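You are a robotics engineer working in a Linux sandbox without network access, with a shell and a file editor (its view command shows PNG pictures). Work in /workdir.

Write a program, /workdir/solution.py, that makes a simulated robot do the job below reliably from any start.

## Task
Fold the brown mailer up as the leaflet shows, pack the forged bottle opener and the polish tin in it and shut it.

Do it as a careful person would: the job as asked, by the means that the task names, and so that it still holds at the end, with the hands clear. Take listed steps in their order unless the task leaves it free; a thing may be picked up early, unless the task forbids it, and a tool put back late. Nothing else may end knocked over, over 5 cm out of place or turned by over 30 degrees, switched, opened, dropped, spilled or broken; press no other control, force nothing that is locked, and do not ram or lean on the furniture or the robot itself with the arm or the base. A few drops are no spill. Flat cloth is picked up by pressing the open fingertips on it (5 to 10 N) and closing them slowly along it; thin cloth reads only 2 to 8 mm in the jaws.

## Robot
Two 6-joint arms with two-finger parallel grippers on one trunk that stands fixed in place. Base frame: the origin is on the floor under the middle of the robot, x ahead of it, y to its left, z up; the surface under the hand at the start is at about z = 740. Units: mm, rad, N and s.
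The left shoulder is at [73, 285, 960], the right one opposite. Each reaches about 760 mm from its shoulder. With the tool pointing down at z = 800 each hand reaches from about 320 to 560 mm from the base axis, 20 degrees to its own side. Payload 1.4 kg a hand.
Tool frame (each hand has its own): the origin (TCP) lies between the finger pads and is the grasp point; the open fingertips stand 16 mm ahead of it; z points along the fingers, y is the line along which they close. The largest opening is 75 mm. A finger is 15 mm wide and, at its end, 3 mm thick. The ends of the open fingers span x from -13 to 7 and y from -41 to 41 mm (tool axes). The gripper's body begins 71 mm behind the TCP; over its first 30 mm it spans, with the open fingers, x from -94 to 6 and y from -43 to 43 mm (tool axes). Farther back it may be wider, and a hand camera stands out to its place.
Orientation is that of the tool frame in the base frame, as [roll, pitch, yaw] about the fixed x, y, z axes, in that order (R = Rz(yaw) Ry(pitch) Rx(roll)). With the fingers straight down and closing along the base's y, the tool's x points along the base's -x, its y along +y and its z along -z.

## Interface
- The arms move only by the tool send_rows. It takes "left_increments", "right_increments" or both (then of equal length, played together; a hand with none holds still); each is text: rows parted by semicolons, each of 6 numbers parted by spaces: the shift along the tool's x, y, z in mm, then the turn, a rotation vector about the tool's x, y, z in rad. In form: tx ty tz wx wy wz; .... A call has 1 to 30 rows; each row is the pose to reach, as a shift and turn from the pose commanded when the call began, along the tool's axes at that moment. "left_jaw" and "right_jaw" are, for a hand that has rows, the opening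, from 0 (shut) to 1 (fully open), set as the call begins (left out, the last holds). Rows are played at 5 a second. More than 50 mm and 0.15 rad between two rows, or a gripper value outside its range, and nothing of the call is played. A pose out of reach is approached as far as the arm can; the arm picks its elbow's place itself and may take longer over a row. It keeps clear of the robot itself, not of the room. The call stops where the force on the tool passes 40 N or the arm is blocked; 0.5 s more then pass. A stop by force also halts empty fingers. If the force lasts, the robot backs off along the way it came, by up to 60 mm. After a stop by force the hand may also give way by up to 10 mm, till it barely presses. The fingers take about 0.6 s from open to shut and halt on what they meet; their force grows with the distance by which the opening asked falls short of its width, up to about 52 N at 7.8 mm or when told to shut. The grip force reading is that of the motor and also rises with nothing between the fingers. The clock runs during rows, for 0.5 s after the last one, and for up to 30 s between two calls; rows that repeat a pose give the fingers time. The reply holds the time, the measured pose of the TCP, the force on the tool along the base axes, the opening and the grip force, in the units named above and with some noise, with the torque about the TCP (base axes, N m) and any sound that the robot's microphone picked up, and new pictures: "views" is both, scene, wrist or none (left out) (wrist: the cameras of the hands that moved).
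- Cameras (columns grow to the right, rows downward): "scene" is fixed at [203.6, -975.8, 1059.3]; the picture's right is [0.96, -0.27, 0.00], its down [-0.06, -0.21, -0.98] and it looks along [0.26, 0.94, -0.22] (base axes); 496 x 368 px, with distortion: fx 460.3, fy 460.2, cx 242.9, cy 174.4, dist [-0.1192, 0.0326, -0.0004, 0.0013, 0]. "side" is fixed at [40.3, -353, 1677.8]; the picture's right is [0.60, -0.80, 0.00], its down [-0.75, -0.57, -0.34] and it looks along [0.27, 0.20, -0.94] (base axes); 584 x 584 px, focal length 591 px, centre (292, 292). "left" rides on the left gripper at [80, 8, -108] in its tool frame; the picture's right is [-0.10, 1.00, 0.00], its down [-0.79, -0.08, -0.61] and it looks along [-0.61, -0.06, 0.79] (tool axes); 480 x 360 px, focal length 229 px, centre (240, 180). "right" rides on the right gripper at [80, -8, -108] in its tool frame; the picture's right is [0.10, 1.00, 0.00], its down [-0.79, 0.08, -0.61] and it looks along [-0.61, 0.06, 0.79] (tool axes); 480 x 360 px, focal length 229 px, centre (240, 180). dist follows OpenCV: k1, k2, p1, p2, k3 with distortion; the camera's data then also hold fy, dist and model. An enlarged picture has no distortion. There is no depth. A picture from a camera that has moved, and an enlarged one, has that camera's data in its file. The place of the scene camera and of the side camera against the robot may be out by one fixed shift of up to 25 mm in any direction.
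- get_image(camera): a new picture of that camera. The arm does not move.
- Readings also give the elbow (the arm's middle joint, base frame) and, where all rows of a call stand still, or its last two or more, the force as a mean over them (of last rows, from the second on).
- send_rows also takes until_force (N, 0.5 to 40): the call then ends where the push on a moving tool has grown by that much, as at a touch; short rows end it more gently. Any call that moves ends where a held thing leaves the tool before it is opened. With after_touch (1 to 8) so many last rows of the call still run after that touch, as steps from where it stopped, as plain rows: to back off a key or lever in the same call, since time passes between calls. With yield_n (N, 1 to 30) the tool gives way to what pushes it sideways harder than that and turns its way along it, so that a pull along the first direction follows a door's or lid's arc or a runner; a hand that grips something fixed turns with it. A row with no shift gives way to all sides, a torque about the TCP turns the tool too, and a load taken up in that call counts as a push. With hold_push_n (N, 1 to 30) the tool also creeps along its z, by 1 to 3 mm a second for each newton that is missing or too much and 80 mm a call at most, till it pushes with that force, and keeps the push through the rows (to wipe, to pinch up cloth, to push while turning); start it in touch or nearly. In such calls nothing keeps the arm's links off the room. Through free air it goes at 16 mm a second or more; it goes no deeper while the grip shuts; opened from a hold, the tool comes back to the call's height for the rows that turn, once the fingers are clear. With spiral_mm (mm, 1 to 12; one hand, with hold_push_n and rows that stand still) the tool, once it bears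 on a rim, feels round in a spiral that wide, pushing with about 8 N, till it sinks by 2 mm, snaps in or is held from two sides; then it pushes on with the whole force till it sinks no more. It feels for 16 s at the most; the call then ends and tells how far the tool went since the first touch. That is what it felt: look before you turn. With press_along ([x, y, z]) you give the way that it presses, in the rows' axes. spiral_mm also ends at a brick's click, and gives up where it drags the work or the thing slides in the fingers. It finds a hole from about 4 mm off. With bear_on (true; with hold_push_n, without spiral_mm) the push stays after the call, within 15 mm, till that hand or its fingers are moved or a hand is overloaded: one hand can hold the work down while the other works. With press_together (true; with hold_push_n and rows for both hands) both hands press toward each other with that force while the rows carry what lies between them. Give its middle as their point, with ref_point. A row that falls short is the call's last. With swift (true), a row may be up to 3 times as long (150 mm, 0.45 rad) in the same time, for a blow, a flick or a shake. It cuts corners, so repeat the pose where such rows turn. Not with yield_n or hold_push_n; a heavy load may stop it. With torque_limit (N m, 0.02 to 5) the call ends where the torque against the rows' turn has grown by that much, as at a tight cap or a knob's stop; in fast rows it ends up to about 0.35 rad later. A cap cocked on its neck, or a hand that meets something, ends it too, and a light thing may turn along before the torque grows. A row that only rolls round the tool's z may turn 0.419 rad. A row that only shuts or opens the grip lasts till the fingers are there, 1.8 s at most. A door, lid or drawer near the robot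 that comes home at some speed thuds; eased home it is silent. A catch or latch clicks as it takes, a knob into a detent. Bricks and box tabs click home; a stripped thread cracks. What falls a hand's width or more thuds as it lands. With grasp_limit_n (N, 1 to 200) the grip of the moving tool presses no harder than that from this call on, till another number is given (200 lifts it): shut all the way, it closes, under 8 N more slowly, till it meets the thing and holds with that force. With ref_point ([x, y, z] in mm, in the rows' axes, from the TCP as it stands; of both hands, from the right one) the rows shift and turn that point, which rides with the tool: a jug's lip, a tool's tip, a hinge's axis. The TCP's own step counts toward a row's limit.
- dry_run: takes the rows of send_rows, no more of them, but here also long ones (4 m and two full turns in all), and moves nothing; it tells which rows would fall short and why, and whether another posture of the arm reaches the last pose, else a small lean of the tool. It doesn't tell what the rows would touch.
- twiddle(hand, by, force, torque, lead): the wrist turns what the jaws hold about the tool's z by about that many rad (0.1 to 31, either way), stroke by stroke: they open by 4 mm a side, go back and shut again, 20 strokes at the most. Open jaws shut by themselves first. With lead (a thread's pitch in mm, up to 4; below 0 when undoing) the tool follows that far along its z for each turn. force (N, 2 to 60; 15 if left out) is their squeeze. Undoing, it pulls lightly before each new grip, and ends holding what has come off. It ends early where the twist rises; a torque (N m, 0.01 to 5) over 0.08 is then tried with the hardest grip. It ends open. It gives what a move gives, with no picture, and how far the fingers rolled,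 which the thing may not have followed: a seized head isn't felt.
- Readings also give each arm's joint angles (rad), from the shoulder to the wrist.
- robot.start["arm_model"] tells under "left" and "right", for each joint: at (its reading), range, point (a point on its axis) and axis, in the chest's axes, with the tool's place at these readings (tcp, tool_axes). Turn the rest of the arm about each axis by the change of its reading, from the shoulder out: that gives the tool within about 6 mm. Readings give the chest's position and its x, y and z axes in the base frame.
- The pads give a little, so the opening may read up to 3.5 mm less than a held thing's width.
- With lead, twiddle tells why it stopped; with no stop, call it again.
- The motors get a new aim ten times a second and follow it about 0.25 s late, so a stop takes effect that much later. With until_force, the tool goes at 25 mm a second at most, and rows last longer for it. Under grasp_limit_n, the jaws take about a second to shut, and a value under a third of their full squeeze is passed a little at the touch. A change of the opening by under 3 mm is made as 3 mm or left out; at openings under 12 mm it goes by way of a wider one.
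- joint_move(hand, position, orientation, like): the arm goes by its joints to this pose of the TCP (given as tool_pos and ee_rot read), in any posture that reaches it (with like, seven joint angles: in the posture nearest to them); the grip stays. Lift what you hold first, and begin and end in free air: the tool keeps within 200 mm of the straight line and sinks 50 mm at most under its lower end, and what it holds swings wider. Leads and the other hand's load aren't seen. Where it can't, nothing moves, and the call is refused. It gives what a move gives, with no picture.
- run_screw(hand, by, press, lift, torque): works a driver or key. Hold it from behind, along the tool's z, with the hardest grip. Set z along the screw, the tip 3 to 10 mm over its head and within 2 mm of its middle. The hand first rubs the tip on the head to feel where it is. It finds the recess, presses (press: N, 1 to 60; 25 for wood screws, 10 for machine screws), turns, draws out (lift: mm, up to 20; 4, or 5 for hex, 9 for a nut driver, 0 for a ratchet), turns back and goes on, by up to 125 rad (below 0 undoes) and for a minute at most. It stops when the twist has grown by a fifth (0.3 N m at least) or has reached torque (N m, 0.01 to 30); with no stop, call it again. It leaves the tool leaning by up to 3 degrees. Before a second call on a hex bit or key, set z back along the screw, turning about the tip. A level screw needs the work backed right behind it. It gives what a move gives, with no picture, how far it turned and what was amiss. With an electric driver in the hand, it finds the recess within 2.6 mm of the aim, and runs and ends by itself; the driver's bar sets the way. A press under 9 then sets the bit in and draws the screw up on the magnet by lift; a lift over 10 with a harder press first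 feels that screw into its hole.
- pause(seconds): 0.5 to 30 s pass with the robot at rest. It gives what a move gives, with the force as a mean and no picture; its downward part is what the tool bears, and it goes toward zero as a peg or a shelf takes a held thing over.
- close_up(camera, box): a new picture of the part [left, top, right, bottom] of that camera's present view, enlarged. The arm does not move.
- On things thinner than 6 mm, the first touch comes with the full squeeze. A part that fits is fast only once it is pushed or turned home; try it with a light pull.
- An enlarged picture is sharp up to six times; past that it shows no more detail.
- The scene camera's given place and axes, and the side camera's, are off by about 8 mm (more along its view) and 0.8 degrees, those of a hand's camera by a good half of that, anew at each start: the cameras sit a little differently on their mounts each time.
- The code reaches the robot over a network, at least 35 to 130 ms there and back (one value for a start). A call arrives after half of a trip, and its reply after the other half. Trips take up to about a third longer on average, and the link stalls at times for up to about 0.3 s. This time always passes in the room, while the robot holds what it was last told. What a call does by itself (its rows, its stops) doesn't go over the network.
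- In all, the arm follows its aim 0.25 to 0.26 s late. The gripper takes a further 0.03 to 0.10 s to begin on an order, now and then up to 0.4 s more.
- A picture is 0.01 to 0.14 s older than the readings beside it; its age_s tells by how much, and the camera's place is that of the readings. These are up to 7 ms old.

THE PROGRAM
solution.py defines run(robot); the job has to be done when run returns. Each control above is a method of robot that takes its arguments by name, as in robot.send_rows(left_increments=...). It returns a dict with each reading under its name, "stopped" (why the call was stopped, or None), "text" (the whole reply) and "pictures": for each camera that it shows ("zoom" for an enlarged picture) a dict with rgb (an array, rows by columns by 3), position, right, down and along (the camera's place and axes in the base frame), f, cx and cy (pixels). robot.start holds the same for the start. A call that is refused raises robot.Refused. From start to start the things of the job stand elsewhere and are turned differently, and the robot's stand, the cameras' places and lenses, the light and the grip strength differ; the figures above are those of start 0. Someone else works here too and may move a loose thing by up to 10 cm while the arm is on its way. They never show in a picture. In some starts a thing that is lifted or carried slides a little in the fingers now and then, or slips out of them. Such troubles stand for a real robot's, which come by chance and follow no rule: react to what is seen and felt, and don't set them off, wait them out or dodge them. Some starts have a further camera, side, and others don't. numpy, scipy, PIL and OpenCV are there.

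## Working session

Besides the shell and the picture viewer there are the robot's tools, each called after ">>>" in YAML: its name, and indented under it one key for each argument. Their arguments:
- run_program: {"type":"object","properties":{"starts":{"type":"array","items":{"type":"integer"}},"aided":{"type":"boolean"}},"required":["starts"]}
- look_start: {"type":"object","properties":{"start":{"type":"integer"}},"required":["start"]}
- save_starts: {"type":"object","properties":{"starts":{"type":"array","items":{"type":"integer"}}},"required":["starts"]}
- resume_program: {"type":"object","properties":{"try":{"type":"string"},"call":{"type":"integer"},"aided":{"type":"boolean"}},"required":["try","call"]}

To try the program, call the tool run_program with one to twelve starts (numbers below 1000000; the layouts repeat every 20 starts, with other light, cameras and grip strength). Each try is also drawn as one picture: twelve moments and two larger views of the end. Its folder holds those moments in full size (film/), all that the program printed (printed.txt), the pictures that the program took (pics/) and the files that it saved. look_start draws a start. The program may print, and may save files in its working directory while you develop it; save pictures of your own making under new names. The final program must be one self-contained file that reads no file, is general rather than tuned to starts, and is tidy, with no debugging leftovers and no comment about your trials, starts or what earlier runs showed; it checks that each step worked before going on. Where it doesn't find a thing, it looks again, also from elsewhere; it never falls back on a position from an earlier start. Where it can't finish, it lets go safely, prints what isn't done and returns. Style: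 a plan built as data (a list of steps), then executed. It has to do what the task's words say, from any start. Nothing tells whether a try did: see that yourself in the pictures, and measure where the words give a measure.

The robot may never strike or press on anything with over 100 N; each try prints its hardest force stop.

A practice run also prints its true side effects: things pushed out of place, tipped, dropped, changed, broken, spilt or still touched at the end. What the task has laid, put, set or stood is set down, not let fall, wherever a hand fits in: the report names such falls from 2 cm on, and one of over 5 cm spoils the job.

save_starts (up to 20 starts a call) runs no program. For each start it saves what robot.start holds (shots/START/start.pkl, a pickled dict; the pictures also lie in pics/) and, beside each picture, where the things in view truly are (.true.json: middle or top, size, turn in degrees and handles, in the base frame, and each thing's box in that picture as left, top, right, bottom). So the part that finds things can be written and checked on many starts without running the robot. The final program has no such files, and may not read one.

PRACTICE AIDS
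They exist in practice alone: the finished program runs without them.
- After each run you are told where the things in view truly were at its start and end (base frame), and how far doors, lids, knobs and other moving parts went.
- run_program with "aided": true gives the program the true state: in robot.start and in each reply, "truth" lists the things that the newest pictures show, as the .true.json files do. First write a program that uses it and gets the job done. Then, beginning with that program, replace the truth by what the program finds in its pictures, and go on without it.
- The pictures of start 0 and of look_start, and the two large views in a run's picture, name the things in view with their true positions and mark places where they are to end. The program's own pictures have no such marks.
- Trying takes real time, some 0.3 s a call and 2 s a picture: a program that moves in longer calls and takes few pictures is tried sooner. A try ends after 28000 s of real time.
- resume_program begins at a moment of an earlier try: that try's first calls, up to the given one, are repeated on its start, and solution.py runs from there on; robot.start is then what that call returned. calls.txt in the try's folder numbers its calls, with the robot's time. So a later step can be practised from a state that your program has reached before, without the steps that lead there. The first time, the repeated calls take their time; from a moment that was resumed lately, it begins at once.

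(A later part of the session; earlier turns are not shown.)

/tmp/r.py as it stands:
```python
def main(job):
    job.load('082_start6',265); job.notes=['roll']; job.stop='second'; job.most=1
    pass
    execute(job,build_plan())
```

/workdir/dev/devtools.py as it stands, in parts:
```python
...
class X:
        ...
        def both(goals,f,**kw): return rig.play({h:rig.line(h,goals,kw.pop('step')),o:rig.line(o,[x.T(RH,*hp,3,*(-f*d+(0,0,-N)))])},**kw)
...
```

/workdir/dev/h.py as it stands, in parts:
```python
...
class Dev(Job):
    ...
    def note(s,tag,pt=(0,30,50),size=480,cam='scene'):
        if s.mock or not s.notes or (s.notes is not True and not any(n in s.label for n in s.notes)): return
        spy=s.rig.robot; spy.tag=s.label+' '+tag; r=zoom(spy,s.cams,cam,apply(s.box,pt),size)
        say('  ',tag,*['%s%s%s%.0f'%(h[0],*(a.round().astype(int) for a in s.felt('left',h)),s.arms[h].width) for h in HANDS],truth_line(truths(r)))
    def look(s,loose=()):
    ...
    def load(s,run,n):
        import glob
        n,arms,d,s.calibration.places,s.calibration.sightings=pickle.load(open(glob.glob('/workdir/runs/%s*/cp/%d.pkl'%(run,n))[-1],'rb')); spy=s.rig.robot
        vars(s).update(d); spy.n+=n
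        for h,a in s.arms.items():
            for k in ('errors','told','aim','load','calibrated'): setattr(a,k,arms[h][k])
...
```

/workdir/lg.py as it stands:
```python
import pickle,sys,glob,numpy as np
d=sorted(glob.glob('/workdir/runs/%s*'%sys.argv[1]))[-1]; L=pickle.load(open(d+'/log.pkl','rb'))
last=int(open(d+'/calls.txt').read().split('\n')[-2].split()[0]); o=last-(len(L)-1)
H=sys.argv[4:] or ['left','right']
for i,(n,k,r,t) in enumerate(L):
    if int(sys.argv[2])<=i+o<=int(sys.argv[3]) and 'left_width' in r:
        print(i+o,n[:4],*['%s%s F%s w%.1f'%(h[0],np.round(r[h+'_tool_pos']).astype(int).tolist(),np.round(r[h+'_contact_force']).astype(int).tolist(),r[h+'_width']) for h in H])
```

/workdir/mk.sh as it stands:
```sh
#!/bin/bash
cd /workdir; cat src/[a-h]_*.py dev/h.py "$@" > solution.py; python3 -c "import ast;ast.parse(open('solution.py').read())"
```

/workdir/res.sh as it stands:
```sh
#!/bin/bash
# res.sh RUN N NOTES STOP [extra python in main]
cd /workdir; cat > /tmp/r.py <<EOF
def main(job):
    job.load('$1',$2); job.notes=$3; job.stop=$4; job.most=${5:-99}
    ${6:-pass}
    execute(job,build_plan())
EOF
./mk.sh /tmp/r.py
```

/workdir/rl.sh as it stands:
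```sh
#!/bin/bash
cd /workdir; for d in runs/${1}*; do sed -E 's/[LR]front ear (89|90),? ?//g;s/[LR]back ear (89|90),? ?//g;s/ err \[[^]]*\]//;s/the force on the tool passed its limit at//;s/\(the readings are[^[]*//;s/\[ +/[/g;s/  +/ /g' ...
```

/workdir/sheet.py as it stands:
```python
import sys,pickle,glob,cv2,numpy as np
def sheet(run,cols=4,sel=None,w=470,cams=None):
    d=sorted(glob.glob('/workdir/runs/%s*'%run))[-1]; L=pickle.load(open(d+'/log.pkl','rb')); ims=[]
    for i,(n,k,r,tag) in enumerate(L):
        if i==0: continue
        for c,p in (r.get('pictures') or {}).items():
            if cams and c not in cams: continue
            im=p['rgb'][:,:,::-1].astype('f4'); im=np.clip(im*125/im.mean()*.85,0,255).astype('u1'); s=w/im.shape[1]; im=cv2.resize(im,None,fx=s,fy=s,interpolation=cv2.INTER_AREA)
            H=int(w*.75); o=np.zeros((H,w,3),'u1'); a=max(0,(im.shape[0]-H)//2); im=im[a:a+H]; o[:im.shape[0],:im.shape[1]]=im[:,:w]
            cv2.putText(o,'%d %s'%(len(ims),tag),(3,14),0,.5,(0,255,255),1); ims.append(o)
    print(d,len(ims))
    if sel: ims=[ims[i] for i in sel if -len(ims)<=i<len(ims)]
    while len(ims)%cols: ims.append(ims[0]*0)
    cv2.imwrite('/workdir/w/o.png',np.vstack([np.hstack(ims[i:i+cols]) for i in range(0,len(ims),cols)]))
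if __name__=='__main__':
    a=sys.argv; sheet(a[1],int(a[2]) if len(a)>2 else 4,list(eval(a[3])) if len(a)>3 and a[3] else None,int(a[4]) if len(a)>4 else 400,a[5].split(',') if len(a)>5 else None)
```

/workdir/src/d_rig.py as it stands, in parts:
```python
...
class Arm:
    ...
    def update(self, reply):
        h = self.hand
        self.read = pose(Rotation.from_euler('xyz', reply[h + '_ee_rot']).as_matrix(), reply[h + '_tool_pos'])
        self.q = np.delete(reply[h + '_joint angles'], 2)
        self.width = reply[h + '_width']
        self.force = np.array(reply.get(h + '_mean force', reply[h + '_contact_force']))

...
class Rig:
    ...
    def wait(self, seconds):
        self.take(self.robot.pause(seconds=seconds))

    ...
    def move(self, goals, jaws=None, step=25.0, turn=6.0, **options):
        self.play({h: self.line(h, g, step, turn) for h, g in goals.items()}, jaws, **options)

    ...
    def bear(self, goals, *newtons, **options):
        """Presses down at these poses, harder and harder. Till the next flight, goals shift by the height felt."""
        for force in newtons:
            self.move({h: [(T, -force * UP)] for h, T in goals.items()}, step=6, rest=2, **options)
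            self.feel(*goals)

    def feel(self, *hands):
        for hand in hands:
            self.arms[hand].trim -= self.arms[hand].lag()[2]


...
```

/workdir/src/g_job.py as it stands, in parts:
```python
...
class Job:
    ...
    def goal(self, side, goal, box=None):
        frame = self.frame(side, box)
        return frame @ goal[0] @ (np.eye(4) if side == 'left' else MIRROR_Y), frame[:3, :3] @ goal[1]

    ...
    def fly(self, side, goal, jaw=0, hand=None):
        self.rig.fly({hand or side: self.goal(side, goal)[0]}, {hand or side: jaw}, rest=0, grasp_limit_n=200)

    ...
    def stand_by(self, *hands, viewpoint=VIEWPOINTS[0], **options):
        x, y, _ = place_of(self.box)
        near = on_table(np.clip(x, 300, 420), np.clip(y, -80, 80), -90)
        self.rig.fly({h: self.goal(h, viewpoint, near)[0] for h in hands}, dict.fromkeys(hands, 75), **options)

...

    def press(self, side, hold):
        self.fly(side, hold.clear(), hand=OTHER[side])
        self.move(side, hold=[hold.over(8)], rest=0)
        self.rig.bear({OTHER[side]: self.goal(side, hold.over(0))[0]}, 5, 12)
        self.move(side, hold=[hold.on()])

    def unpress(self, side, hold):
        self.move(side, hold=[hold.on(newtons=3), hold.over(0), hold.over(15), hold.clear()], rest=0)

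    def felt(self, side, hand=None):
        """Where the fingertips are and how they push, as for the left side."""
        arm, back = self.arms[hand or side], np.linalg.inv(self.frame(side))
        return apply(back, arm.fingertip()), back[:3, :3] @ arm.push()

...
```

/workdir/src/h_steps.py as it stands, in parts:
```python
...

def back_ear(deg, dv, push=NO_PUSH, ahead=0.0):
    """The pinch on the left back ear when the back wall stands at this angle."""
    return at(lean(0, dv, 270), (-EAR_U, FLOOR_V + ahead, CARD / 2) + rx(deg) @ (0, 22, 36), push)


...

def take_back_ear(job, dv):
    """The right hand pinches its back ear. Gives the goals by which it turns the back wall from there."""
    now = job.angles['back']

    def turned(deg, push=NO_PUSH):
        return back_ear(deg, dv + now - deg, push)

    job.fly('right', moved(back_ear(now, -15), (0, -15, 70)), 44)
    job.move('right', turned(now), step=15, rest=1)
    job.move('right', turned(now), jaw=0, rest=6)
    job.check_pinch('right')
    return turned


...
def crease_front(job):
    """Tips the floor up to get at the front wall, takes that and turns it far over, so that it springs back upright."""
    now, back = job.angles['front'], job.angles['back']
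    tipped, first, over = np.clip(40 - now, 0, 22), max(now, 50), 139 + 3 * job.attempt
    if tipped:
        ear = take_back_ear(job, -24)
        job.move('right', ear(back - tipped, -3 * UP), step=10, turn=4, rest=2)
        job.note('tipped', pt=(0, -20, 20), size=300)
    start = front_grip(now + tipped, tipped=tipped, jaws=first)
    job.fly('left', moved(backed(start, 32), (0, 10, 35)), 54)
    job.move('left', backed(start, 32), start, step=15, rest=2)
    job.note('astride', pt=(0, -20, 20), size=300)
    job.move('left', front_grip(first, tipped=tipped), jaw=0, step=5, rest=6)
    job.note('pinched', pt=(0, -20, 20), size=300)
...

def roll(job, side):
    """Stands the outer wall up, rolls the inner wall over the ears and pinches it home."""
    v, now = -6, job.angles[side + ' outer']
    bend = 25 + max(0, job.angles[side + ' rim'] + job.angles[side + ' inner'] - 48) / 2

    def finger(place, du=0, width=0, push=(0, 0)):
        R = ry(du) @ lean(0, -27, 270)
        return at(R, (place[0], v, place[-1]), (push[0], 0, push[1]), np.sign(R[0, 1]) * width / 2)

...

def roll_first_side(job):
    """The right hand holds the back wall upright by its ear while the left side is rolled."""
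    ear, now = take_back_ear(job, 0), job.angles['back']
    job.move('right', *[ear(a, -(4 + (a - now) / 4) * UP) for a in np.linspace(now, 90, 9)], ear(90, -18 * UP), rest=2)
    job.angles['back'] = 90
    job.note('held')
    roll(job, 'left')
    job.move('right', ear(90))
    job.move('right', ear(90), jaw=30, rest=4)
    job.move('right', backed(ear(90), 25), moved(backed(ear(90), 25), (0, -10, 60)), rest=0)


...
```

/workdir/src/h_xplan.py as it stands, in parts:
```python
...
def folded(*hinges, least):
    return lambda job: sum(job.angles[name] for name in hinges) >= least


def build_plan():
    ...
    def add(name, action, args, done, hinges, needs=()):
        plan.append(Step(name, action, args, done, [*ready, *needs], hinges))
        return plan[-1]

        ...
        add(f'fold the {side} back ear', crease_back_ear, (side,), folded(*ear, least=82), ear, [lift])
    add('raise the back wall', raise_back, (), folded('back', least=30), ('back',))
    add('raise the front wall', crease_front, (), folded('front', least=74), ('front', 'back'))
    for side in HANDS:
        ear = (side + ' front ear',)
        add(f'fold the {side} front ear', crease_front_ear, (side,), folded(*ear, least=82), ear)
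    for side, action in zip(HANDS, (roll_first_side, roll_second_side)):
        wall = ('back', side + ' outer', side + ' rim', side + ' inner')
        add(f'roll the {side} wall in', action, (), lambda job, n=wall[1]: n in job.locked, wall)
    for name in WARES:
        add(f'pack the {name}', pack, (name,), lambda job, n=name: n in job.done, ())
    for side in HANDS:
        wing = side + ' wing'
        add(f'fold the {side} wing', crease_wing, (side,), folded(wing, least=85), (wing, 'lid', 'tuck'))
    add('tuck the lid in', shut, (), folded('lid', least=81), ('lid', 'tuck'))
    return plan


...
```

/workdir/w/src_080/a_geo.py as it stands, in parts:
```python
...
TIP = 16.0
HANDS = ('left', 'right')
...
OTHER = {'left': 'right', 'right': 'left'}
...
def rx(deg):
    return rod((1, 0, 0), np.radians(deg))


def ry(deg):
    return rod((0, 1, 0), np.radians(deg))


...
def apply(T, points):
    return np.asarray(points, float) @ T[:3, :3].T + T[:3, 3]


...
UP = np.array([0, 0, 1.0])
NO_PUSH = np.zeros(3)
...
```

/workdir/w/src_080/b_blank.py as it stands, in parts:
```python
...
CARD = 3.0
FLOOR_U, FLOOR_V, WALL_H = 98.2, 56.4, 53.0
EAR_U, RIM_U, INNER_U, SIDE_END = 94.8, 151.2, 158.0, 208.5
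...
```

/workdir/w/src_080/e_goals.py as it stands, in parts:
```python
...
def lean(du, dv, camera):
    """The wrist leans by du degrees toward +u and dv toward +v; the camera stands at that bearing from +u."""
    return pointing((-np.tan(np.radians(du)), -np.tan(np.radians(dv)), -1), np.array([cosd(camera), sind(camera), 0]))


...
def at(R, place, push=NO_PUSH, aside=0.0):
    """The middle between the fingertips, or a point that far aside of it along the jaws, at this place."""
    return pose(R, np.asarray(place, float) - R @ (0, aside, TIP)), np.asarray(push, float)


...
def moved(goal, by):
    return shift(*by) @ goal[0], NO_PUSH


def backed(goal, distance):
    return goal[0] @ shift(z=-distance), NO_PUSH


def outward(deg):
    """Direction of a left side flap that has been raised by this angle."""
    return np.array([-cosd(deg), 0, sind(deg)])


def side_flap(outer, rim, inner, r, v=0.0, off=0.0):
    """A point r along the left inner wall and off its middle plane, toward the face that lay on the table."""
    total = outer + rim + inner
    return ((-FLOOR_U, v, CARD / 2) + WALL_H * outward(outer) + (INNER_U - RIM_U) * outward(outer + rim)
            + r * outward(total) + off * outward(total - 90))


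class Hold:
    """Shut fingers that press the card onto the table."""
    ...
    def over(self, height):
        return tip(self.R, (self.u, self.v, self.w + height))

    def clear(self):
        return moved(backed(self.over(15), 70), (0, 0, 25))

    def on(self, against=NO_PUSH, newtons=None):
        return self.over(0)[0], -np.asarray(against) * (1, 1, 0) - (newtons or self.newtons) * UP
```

```bash
cd /workdir && python3 - <<'EOF'
s=open('src/h_steps.py').read()
a=s.index("    job.move('right', *[ear(a, -(4 + (a - now) / 4) * UP)"); b=s.index("    job.angles['back'] = 90\n    job.note('held')")
s=s[:a]+'''
    def holding(deg, newtons):
        """The twist that goes with the push keeps the far side of the mailer on the table."""
        T, push = ear(deg, -newtons * UP)
        return at(ry(newtons / 3) @ T[:3, :3], apply(T, (0, 0, TIP)), push)

    job.move('right', *[holding(a, 5) for a in np.linspace(now, 88, 9)])
    job.rig.feel('right')
    job.note('up')
    job.move('right', holding(90, 13), rest=2)
'''+s[b:]
open('src/h_steps.py','w').write(s)
s=open('dev/h.py').read()
s=s.replace("""*['%s%s%s%.0f'%(h[0],*(a.round().astype(int) for a in s.felt('left',h)),s.arms[h].width) for h in HANDS]""","""*['%s%s%s%.0f'%(h[0],s.felt('left',h)[0].round().astype(int),(-s.box[:3,:3].T@s.arms[h].force).round().astype(int),s.arms[h].width) for h in HANDS if s.felt('left',h)[0][2]<190]""")
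open('dev/h.py','w').write(s)
EOF
./res.sh 082_start6 265 "['roll']" "'second'" 1
```

```text
(no output)
```

>>> resume_program:
  try: "082_start6"
  call: 265
  aided: true

```text
start 6: the program ran to its end; ended at 678 s after 30 calls; force stops 0; side effects: none; picture: runs/084_start6/film.png
truly, at the start (base frame, mm): brown mailer middle [508.0, 122.0, 741.0], turned 79.0 degrees; forged bottle opener middle [523.0, -261.0, 750.0], turned -133.0 degrees; brown mailer inside top [504.0, 123.0, 743.0], turned 79.0 degrees; polish tin middle [617.0, 431.0, 750.0], turned -136.0 degrees; brown mailer right lid wing middle [366.0, 258.0, 741.0], turned to 0.0 degrees (shut 90.0, open 0.0); brown mailer right back ear middle [451.0, 255.0, 741.0], turned to 0.0 degrees (shut 90.0, open 0.0); brown mailer right inner wall middle [544.0, 303.0, 741.0], turned to 0.0 degrees (shut 90.0, open 0.0); brown mailer right wall top middle [538.0, 274.0, 741.0], turned to 0.0 degrees (shut 90.0, open 0.0)
truly, at the end (base frame, mm): brown mailer middle [367.0, -20.0, 741.0], turned -88.0 degrees; forged bottle opener middle [523.0, -261.0, 750.0], turned -133.0 degrees; brown mailer inside top [371.0, -20.0, 743.0], turned -88.0 degrees; polish tin middle [617.0, 431.0, 750.0], turned -136.0 degrees; brown mailer left wall top middle [363.0, 112.0, 785.0], turned to 45.1 degrees (shut 90.0, open 0.0); brown mailer right inner wall middle [373.0, -197.0, 762.0], turned to 29.9 degrees (shut 90.0, open 0.0); brown mailer left inner wall middle [364.0, 89.0, 800.0], turned to 58.9 degrees (shut 90.0, open 0.0); brown mailer right wall top middle [372.0, -175.0, 743.0], turned to 13.4 degrees (shut 90.0, open 0.0); brown mailer right front ear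 middle [335.0, -114.0, 770.0], turned to 95.3 degrees (shut 90.0, open 0.0); brown mailer left outer wall middle [364.0, 96.0, 762.0], turned to 49.6 degrees (shut 90.0, open 0.0); brown mailer left front ear middle [329.0, 74.0, 770.0], turned to 89.3 degrees (shut 90.0, open 0.0); brown mailer right outer wall middle [371.0, -145.0, 742.0], turned to 0.6 degrees (shut 90.0, open 0.0); brown mailer left back ear middle [422.0, 78.0, 777.0], turned to 87.8 degrees (shut 90.0, open 0.0); brown mailer right back ear middle [428.0, -112.0, 777.0], turned to 91.1 degrees (shut 90.0, open 0.0); brown mailer left lid wing middle [501.0, 91.0, 815.0], turned to -1.4 degrees (shut 90.0, open 0.0); brown mailer right lid wing middle [507.0, -122.0, 816.0], turned to 0.2 degrees (shut 90.0, open 0.0)
truly, parts that move: brown mailer right lid wing turns from 90 (shut) to 0 (open) degrees: 0 at the start, 0 to 0.3 on the way, 0.2 at the end; brown mailer right back ear turns from 90 (shut) to 0 (open) degrees: 0 at the start, 0 to 96.8 on the way, 91.1 at the end; brown mailer right inner wall turns from 90 (shut) to 0 (open) degrees: 0 at the start, 0 to 30 on the way, 29.9 at the end; brown mailer right wall top turns from 90 (shut) to 0 (open) degrees: 0 at the start, 0 to 13.4 on the way, 13.4 at the end; brown mailer left inner wall turns from 90 (shut) to 0 (open) degrees: 19 at the start, 19 to 110.8 on the way, 58.9 at the end; brown mailer left front ear turns from 90 (shut) to 0 (open) degrees: 95.4 at the start, 89.3 to 95.4 on the way, 89.3 at the end; brown mailer left wall top turns from 90 (shut) to 0 (open) degrees: 21.9 at the start, 21.9 to 92.3 on the way, 45.1 at the end; brown mailer right front ear turns from 90 (shut) to 0 (open) degrees: 95.3 at the start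, 95.3 to 102 on the way, 95.3 at the end
```

```bash
cd /workdir && ./rl.sh 084 's/, R(front|back|inner|rim)[^,]*//g'
```

```text
 up r[83 29 30][1 2 -16]2 [373, -14, 743] -88 2 | back 85, front 84, Lfront ear 95
 held r[76 29 33][1 -1 -16]2 [371, -12, 744] -87 2 | back 85, front 84, Lfront ear 95
 80 l[-85 -4 81][1 1 0]0 r[76 28 32][2 -2 -13]2 [369, -13, 743] -86 2 | Lfront ear 95, Linner 22, Louter 90, Lrim 29
 over l[-88 -2 50][2 2 -4]42 r[77 28 32][1 -3 -13]2 [368, -13, 743] -86 1 | back 87, front 83, Lback ear 92, Lfront ear 95, Linner 41, Louter 90, Lrim 76, Lwing -2, lid -3
 65 l[-90 -4 32][3 1 -8]21 r[80 26 29][0 -3 -14]2 [367, -16, 741] -87 0 | back 85, front 85, Lback ear 93, Lfront ear 93, Linner 67, Louter 91, Lrim 92, lid -2
 pinched l[-93 -3 32][3 -1 -3]9 r[83 26 30][0 -1 -14]2 [368, -18, 742] -88 0 | back 85, front 85, Linner 111, Louter 90, Lrim 69, lid -2
 down l[-94 0 29][2 9 -35]9 r[82 26 30][0 -3 -12]2 [368, -18, 741] -88 0 | back 85, front 85, Linner 108, Louter 90, Lrim 72, lid -2
NOT roll_first_side #0 n=295 t=677 0.71 [367. -17. -88.] back 44/43 Louter 49/50 Lrim 67/45 Linner 36/59 Rinner 24/30
STOPPED
real 84 s [367, -20, 741] -88 0 | back 43, front 83, Lback ear 88, Linner 59, Louter 50, Lrim 45
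```

```bash
cd /workdir && sed -i "s/'%s%s F%s w%.1f'%(h\[0\],/'%s%s F%s w%.1f g%.0f'%(h[0],/; s/r\[h+'_width'\]) for h in H/r[h+'_width'],r[h+'_finger_force']) for h in H/" lg.py; python3 lg.py 084_start6 283 290 left; python3 lg.py 081_start6 329 334 left; python3 lg.py 082_start6 279 282 left;  python3 lg.py 082_start14 278 281 right; python3 lg.py 082_start2 253 257 left;python3 lg.py 082_start2 279 283 right
```

```text
284 send l[370, 68, 789] F[-1, 4, 2] w9.0 g37
286 send l[369, 70, 787] F[-2, -1, 18] w9.0 g38
287 send l[366, 74, 780] F[-8, 2, 34] w9.0 g38
289 send l[367, 72, 781] F[-2, 1, 0] w29.9 g0
290 send l[338, 72, 835] F[1, -1, -1] w29.9 g0
329 send l[363, 66, 787] F[1, 0, 0] w8.5 g58
331 send l[363, 69, 784] F[-2, 1, 12] w9.0 g12
332 send l[363, 69, 775] F[0, 1, 17] w9.2 g11
334 send l[364, 69, 782] F[0, 0, -1] w30.4 g0
279 send l[367, 69, 788] F[2, 4, 3] w8.3 g58
280 send l[367, 71, 784] F[-1, 0, 17] w9.0 g12
281 send l[367, 71, 775] F[-2, 0, 15] w9.2 g10
282 send l[365, 68, 780] F[0, -1, -1] w30.1 g0
278 send r[375, -92, 791] F[0, -2, 1] w16.6 g51
279 send r[375, -94, 789] F[-3, -1, 18] w17.3 g12
280 send r[375, -95, 779] F[-2, -1, 20] w18.7 g11
281 send r[378, -94, 785] F[0, 1, 0] w29.5 g1
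253 send l[365, 78, 783] F[0, 0, 12] w9.2 g11
254 send l[365, 78, 774] F[-2, 1, 14] w9.2 g12
255 send l[366, 78, 780] F[2, -1, 0] w30.4 g0
256 send l[338, 77, 834] F[3, -2, -1] w30.4 g0
257 send l[372, 75, 837] F[-2, 1, 1] w0.0 g40
279 send r[365, -106, 782] F[-3, -4, -1] w8.6 g55
280 send r[365, -109, 779] F[-1, 0, 12] w9.2 g11
281 send r[365, -109, 769] F[-2, -2, 12] w9.2 g10
282 send r[364, -109, 776] F[2, 1, -2] w30.4 g0
283 send r[336, -107, 830] F[2, 2, -1] w30.4 g0
```

```bash
cd /workdir && python3 - <<'EOF'
import pickle
L=pickle.load(open('/workdir/runs/084_start6/log.pkl','rb'))
for i,(n,k,r,t) in enumerate(L):
    if n=='send_rows' and 'left_increments' in k and 12<i<25: print(i,{a:b for a,b in k.items() if 'incr' not in a},k['left_increments'].count(';')+1,r['t'],r['left_width'],r['left_finger_force'],r['left_moment'],[x for x in r['text'].split('\n') if not x.startswith(('left','right','chest','t:','stops'))])
EOF
python3 sheet.py 084 4 'range(3,7)' 360 zoom
```

```text
13 {'left_jaw': 0.56} 4 652.0 42.1 0.1 [-0.01, -0.02, 0.04] []
14 {} 8 654.2 42.1 0.2 [-0.06, -0.13, 0.05] []
16 {'left_jaw': np.float64(0.4039489113564728)} 4 655.7 30.6 2.2 [0.02, 0.0, 0.05] []
17 {'left_jaw': np.float64(0.2956441634534468)} 3 656.8 20.9 2.4 [0.08, -0.04, 0.12] []
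19 {'left_jaw': 0.0} 8 659.1 9.0 37.3 [-0.04, 0.28, 0.49] []
21 {'grasp_limit_n': 10, 'left_jaw': 0.0} 8 661.3 9.0 37.7 [0.18, 0.29, 0.52] []
22 {} 5 662.9 9.0 38.1 [0.25, -0.14, 0.6] []
24 {'grasp_limit_n': 200, 'left_jaw': 0.4} 6 664.7 29.9 0.1 [0.02, -0.05, -0.02] []
/workdir/runs/084_start6 7
```

View /workdir/w/o.png

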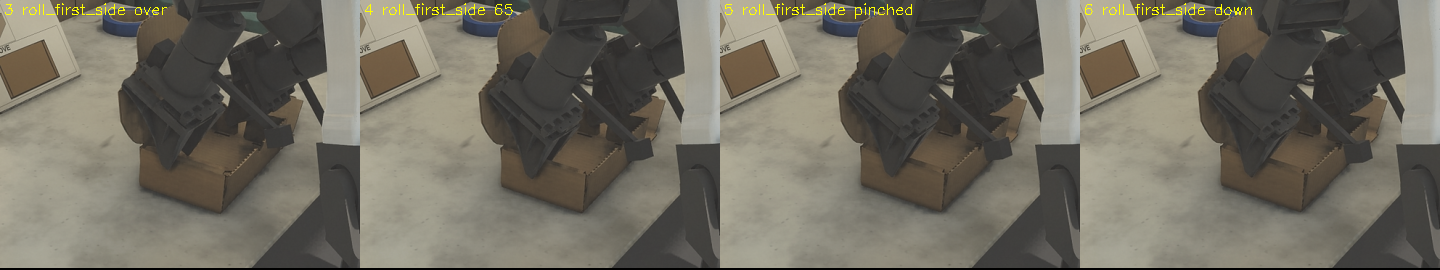

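```bash
cd /workdir && grep -E "heard|roll" runs/082_start{6,14,2}/say.txt | cut -c10-75; python3 lg.py 082_start6 300 316 left;  python3 lg.py 082_start2 249 254 left; python3 - <<'EOF'
import pickle,numpy as np
L=pickle.load(open('/workdir/runs/082_start2/log.pkl','rb'))
for i in (266,):
  for t in L[i][2].get('truth') or []:
    if 'left' in t['name'] and ('wall' in t['name']): print({k:v for k,v in t.items() if k not in('box',)})
EOF
```

```text
start6/say.txt:NOT roll_first_side #0 n=290 t=689 0.71 [365. -13. 
start6/say.txt:NOT roll_first_side #1 n=320 t=753 0.77 [388.  -4. 
start6/say.txt:  TROUBLE roll_first_side 332 stopped in row 3 (lef
start6/say.txt:NOT roll_first_side #2 n=341 t=796 0.73 [396. -11. 
start6/say.txt:  TROUBLE roll_first_side 351 stopped in row 4 (lef
start6/say.txt:NOT roll_first_side #3 n=362 t=845 0.66 [385. -32. 
start6/say.txt:FAILED could not roll the left wall in
start14/say.txt:  ~~ 253 heard: click, click
start14/say.txt:OK  roll_first_side #0 n=265 t=641 0.76 [384. -13.
start14/say.txt:NOT roll_second_side #0 n=287 t=697 0.68 [385. -15
start14/say.txt:NOT roll_second_side #1 n=307 t=741 0.72 [385. -14
start14/say.txt:NOT roll_second_side #2 n=327 t=781 0.76 [386. -15
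start14/say.txt:NOT roll_second_side #3 n=347 t=822 0.77 [387. -15
start14/say.txt:FAILED could not roll the right wall in
start2/say.txt:  ~~ 253 heard: click, click
start2/say.txt:OK  roll_first_side #0 n=266 t=640 0.79 [378. -10. 
start2/say.txt:  ~~ 280 heard: click, click
start2/say.txt:OK  roll_second_side #0 n=291 t=691 0.80 [378. -10.
300 send l[337, 231, 960] F[1, 1, 0] w75.0 g0
301 send l[337, 231, 960] F[1, 0, -1] w75.0 g0
302 paus l[337, 231, 960] F[1, 1, 0] w75.0 g0
303 send l[337, 231, 960] F[1, 0, 0] w75.0 g0
304 send l[377, 148, 862] F[1, 1, 2] w0.0 g39
305 send l[374, 135, 815] F[-2, 2, 3] w0.0 g39
306 send l[372, 73, 816] F[-5, 7, 15] w0.0 g40
307 send l[374, 76, 812] F[-2, 3, 9] w41.6 g0
308 send l[375, 70, 800] F[-2, 0, 11] w41.6 g0
309 send l[372, 66, 791] F[-1, 4, 3] w30.1 g2
310 send l[372, 71, 784] F[0, 1, 2] w20.7 g2
311 send l[374, 78, 786] F[0, 1, -1] w8.5 g49
312 send l[373, 80, 782] F[0, 0, 10] w9.0 g12
313 send l[373, 80, 774] F[0, 0, 14] w9.2 g10
314 send l[373, 80, 779] F[0, 0, -2] w30.1 g0
315 send l[347, 77, 834] F[2, -2, -2] w30.1 g0
316 send l[338, 226, 960] F[0, -1, -2] w74.5 g0
249 send l[365, 71, 805] F[0, 0, 3] w41.6 g0
250 send l[363, 65, 792] F[0, 3, 4] w29.4 g2
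251 send l[363, 69, 786] F[0, 0, 4] w22.1 g2
252 send l[365, 75, 787] F[-4, 4, 2] w8.6 g55
253 send l[365, 78, 783] F[0, 0, 12] w9.2 g11
254 send l[365, 78, 774] F[-2, 1, 14] w9.2 g12
{'name': 'brown mailer left wall top', 'centre': [382.0, 83.0, 795.0], 'moves': 'turns', 'axis': [1.0, -0.02, 0.0], 'pivot': [382.0, 87.0, 794.0], 'now': 84.6, 'shut_open': [90.0, 0.0]}
{'name': 'brown mailer left outer wall', 'centre': [382.0, 86.0, 768.0], 'moves': 'turns', 'axis': [1.0, -0.02, 0.0], 'pivot': [382.0, 86.0, 741.0], 'now': 89.5, 'shut_open': [90.0, 0.0]}
{'name': 'brown mailer left inner wall', 'centre': [382.0, 79.0, 769.0], 'handles': [[382.0, 79.0, 751.0]], 'moves': 'turns', 'axis': [1.0, -0.02, 0.0], 'pivot': [382.0, 80.0, 795.0], 'now': 94.5, 'shut_open': [90.0, 0.0]}
```

```bash
cd /workdir && python3 - <<'EOF'
s=open('src/h_steps.py').read()
a=s.index("def roll(job, side):"); b=s.index("def roll_first_side")
s=s[:a]+'''def wall_finger(place, du=0, width=0, push=(0, 0)):
    """The inner one of two fingers that stand astride the left wall, at this u and w."""
    R = ry(du) @ lean(0, -27, 270)
    return at(R, (place[0], -6, place[-1]), (push[0], 0, push[1]), np.sign(R[0, 1]) * width / 2)


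def raise_outer_wall(job, side):
    """Stands the outer wall up and turns its flap over the ears, ending astride both."""
    now, bent = job.angles[side + ' outer'], job.angles[side + ' rim'] + job.angles[side + ' inner']
    bend, width = 25 + max(0, bent - 48) / 2, 44

    def flap(outer, rim, inner, r, off=3.5):
        return side_flap(outer, rim, inner, r, 0, off)

    def astride(outer, du, newtons):
        place = (-FLOOR_U, 0, CARD / 2) + 40 * outward(outer) + 3 * outward(outer - 90) + width * outward(180 + du)
        return wall_finger(place, du, width, (newtons, 0))

    if now > 35 and bent > 80:
        job.fly(side, backed(astride(min(now, 80) - 10, -45, 0), 70), width)
        job.move(side, astride(min(now, 80) - 10, -45, 0), step=15)
        job.move(side, astride(max(now, 70), -27, 2), astride(88, 0, 2), step=6)
        return
    raising = [wall_finger(flap(outer, bend + 10, bend, r), du, 0, push) for outer, r, du, push in (
        (10, 10, -45, (1, 2)), (25, 12, -45, (1, 2)), (45, 16, -35, (2, 1)), (65, 20, -15, (2, 0)), (80, 24, 0, (2, 0)))
        if outer > min(now, 70) - 5]
    if now < 12:
        start, raising = wall_finger((-212, 14), -45), [wall_finger((-190, 11), -45), wall_finger((-168, 10), -45), *raising]
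    else:
        start = wall_finger(flap(max(now - 15, 0), bend, bend, 12, 12), -40)
    job.fly(side, moved(start, (-13, 0, 46)))
    job.move(side, start, step=15, rest=0)
    job.move(side, *raising, step=8)
    job.note('80')
    job.move(side, wall_finger(flap(85, bend + 13, bend, 24), 0, width, (2, -1)), jaw=width, step=8, rest=2)
    job.move(side, *[wall_finger(flap(89, max(rim, bend + 13), bend + 4, r), 0, width, (1, -down))
                     for rim, r, down in ((55, 24, 2), (75, 25, 2), (90, 28, 3))], step=6)


def roll(job, side):
    """Rolls the inner wall over the ears and pinches it to the outer wall; its tabs drop in as the pinch eases."""
    clicks = job.rig.clicks
    raise_outer_wall(job, side)
    job.note('over')
    for eased in (8, 8.8, 7.5):
        job.move(side, wall_finger((-65, 26), 0, 35, (3, -3)), jaw=35, step=6)
        job.note('45')
        job.move(side, wall_finger((-79, 27), 0, 21, (2, 0)), jaw=21, step=6)
        job.note('65')
        job.move(side, wall_finger((-92, 28), push=(1, 2)), jaw=0, rest=5)
        job.note('pinched')
        if job.arms[side].width < 12:
            job.move(side, wall_finger((-95, 27), push=(0, -4)), jaw=eased, rest=5)
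            job.note('eased')
            job.move(side, wall_finger((-95, 19), push=(0, -6)), step=4, rest=3)
            job.note('down')
        if job.rig.clicks > clicks:
            break
        job.move(side, wall_finger((-79, 24), 0, 21), jaw=21, rest=2)
    job.move(side, wall_finger((-95, 24)), jaw=30, rest=4)
    job.move(side, backed(wall_finger((-95, 24)), 60), rest=0)
    job.stand_by(side, rest=0)
    if job.rig.clicks > clicks:
        lock(job, side)


def lock(job, side):
    """Notes that a side's tabs have clicked into the floor, which fixes these folds."""
    folds = {'front': 90, 'back': 90, side + ' front ear': 90, side + ' back ear': 90,
             side + ' outer': 90, side + ' rim': 84, side + ' inner': 96}
    job.angles.update(folds)
    job.locked |= set(folds)


def seat(job, side):
    """Presses a rolled wall home from above."""
    hold, clicks = Hold(lean(0, -27, 270), -92.5, 0, 20 + 3 * job.attempt, WALL_H + CARD), job.rig.clicks
    job.press(OTHER[side], hold, side)
    job.rig.wait(1)
    job.note('seated')
    job.move(side, hold.on(newtons=3), hold.over(0), moved(hold.over(0), (-20, -30, 60)), rest=0)
    if job.rig.clicks > clicks:
        lock(job, side)
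    job.done.add(side + ' wall')


'''+s[b:]
s=s.replace("""    job.press(OTHER[side], hold, side)
""","""    job.press(side, hold, side)
""")
s=s.replace('''def back_ear(deg, dv, push=NO_PUSH, ahead=0.0):
    """The pinch on the left back ear when the back wall stands at this angle."""
    return at(lean(0, dv, 270), (-EAR_U, FLOOR_V + ahead, CARD / 2) + rx(deg) @ (0, 22, 36), push)
''','''def back_ear(deg, dv, push=NO_PUSH, ahead=0.0, spot=(22, 36)):
    """The pinch on the left back ear when the back wall stands at this angle."""
    return at(lean(0, dv, 270), (-EAR_U, FLOOR_V + ahead, CARD / 2) + rx(deg) @ (0, *spot), push)
''')
s=s.replace("def take_back_ear(job, dv):","def take_back_ear(job, dv, spot):").replace("return back_ear(deg, dv + now - deg, push)","return back_ear(deg, dv + now - deg, push, spot=spot)")
s=s.replace("take_back_ear(job, -24)","take_back_ear(job, -24, (22, 36))").replace("take_back_ear(job, 0)","take_back_ear(job, min(0, 43 - job.angles['back']), (30, 29))")
open('src/h_steps.py','w').write(s)
s=open('src/g_job.py').read()
a=s.index("    def press(self"); b=s.index("    def unpress")
s=s[:a]+'''    def press(self, side, hold, hand=None):
        """Bears down on a spot, with the other side's hand unless one is named."""
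        hand = hand or OTHER[side]
        self.fly(side, hold.clear(), hand=hand)
        self.rig.move({hand: [self.goal(side, hold.over(8))]}, rest=0)
        self.rig.bear({hand: self.goal(side, hold.over(0))[0]}, 5, 12)
        self.rig.move({hand: [self.goal(side, hold.on())]})

'''+s[b:]
open('src/g_job.py','w').write(s)
s=open('src/h_xplan.py').read()
s=s.replace("""        add(f'roll the {side} wall in', action, (), lambda job, n=wall[1]: n in job.locked, wall)
""","""        rolled = add(f'roll the {side} wall in', action, (), folded(wall[1], least=80), wall)
        add(f'press the {side} wall home', seat, (side,),
            lambda job, s=side: s + ' wall' in job.done and s + ' outer' in job.locked, wall, [rolled])
""")
open('src/h_xplan.py','w').write(s)
EOF
./res.sh 082_start6 265 "['roll','seat']" "'pack'" 6; python3 dev/mock.py roll,seat
```

```text
(no output)
```

>>> resume_program:
  try: "082_start6"
  call: 265
  aided: true

```text
start 6: the program ran to its end; ended at 956 s after 239 calls; force stops 0; side effects: none; picture: runs/085_start6/film.png
truly, at the start (base frame, mm): brown mailer middle [508.0, 122.0, 741.0], turned 79.0 degrees; forged bottle opener middle [523.0, -261.0, 750.0], turned -133.0 degrees; brown mailer inside top [504.0, 123.0, 743.0], turned 79.0 degrees; polish tin middle [617.0, 431.0, 750.0], turned -136.0 degrees; brown mailer right lid wing middle [366.0, 258.0, 741.0], turned to 0.0 degrees (shut 90.0, open 0.0); brown mailer right back ear middle [451.0, 255.0, 741.0], turned to 0.0 degrees (shut 90.0, open 0.0); brown mailer right inner wall middle [544.0, 303.0, 741.0], turned to 0.0 degrees (shut 90.0, open 0.0); brown mailer right wall top middle [538.0, 274.0, 741.0], turned to 0.0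 degrees (shut 90.0, open 0.0)
truly, at the end (base frame, mm): brown mailer middle [384.0, -21.0, 741.0], turned -93.0 degrees; forged bottle opener middle [523.0, -261.0, 750.0], turned -133.0 degrees; brown mailer inside top [388.0, -21.0, 743.0], turned -93.0 degrees; polish tin middle [617.0, 431.0, 750.0], turned -136.0 degrees; brown mailer right lid wing middle [436.0, -130.0, 851.0], turned to 0.2 degrees (shut 90.0, open 0.0); brown mailer left lid wing middle [448.0, 82.0, 851.0], turned to 0.2 degrees (shut 90.0, open 0.0); brown mailer right wall top middle [377.0, -151.0, 787.0], turned to 36.7 degrees (shut 90.0, open 0.0); brown mailer right inner wall middle [378.0, -127.0, 798.0], turned to 73.1 degrees (shut 90.0, open 0.0); brown mailer left wall top middle [389.0, 75.0, 794.0], turned to 92.5 degrees (shut 90.0, open 0.0); brown mailer left front ear middle [356.0, 76.0, 767.0], turned to 89.5 degrees (shut 90.0, open 0.0); brown mailer right outer wall middle [378.0, -135.0, 763.0], turned to 52.1 degrees (shut 90.0, open 0.0); brown mailer right front ear middle [346.0, -114.0, 767.0], turned to 88.9 degrees (shut 90.0, open 0.0); brown mailer left outer wall middle [389.0, 78.0, 768.0], turned to 89.5 degrees (shut 90.0, open 0.0); brown mailer left inner wall middle [388.0, 71.0, 768.0], turned to 86.7 degrees (shut 90.0, open 0.0); brown mailer right back ear middle [411.0, -117.0, 767.0], turned to 88.9 degrees (shut 90.0, open 0.0); brown mailer left back ear middle [421.0, 73.0, 767.0], turned to 89.5 degrees (shut 90.0, open 0.0)
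truly, parts that move: brown mailer right lid wing turns from 90 (shut) to 0 (open) degrees: 0 at the start, 0 to 0.3 on the way, 0.2 at the end; brown mailer right back ear turns from 90 (shut) to 0 (open) degrees: 0 at the start, 0 to 93.7 on the way, 88.9 at the end; brown mailer right inner wall turns from 90 (shut) to 0 (open) degrees: 0 at the start, 0 to 122.5 on the way, 73.1 at the end; brown mailer right wall top turns from 90 (shut) to 0 (open) degrees: 0 at the start, 0 to 68.5 on the way, 36.7 at the end; brown mailer left inner wall turns from 90 (shut) to 0 (open) degrees: 19 at the start, 19 to 104.3 on the way, 86.7 at the end; brown mailer left front ear turns from 90 (shut) to 0 (open) degrees: 95.4 at the start, 89.5 to 95.4 on the way, 89.5 at the end; brown mailer left wall top turns from 90 (shut) to 0 (open) degrees: 21.9 at the start, 21.9 to 94 on the way, 92.5 at the end; brown mailer right front ear turns from 90 (shut) to 0 (open) degrees: 95.3 at the start, 88.8 to 95.3 on the way, 88.9 at the end
```

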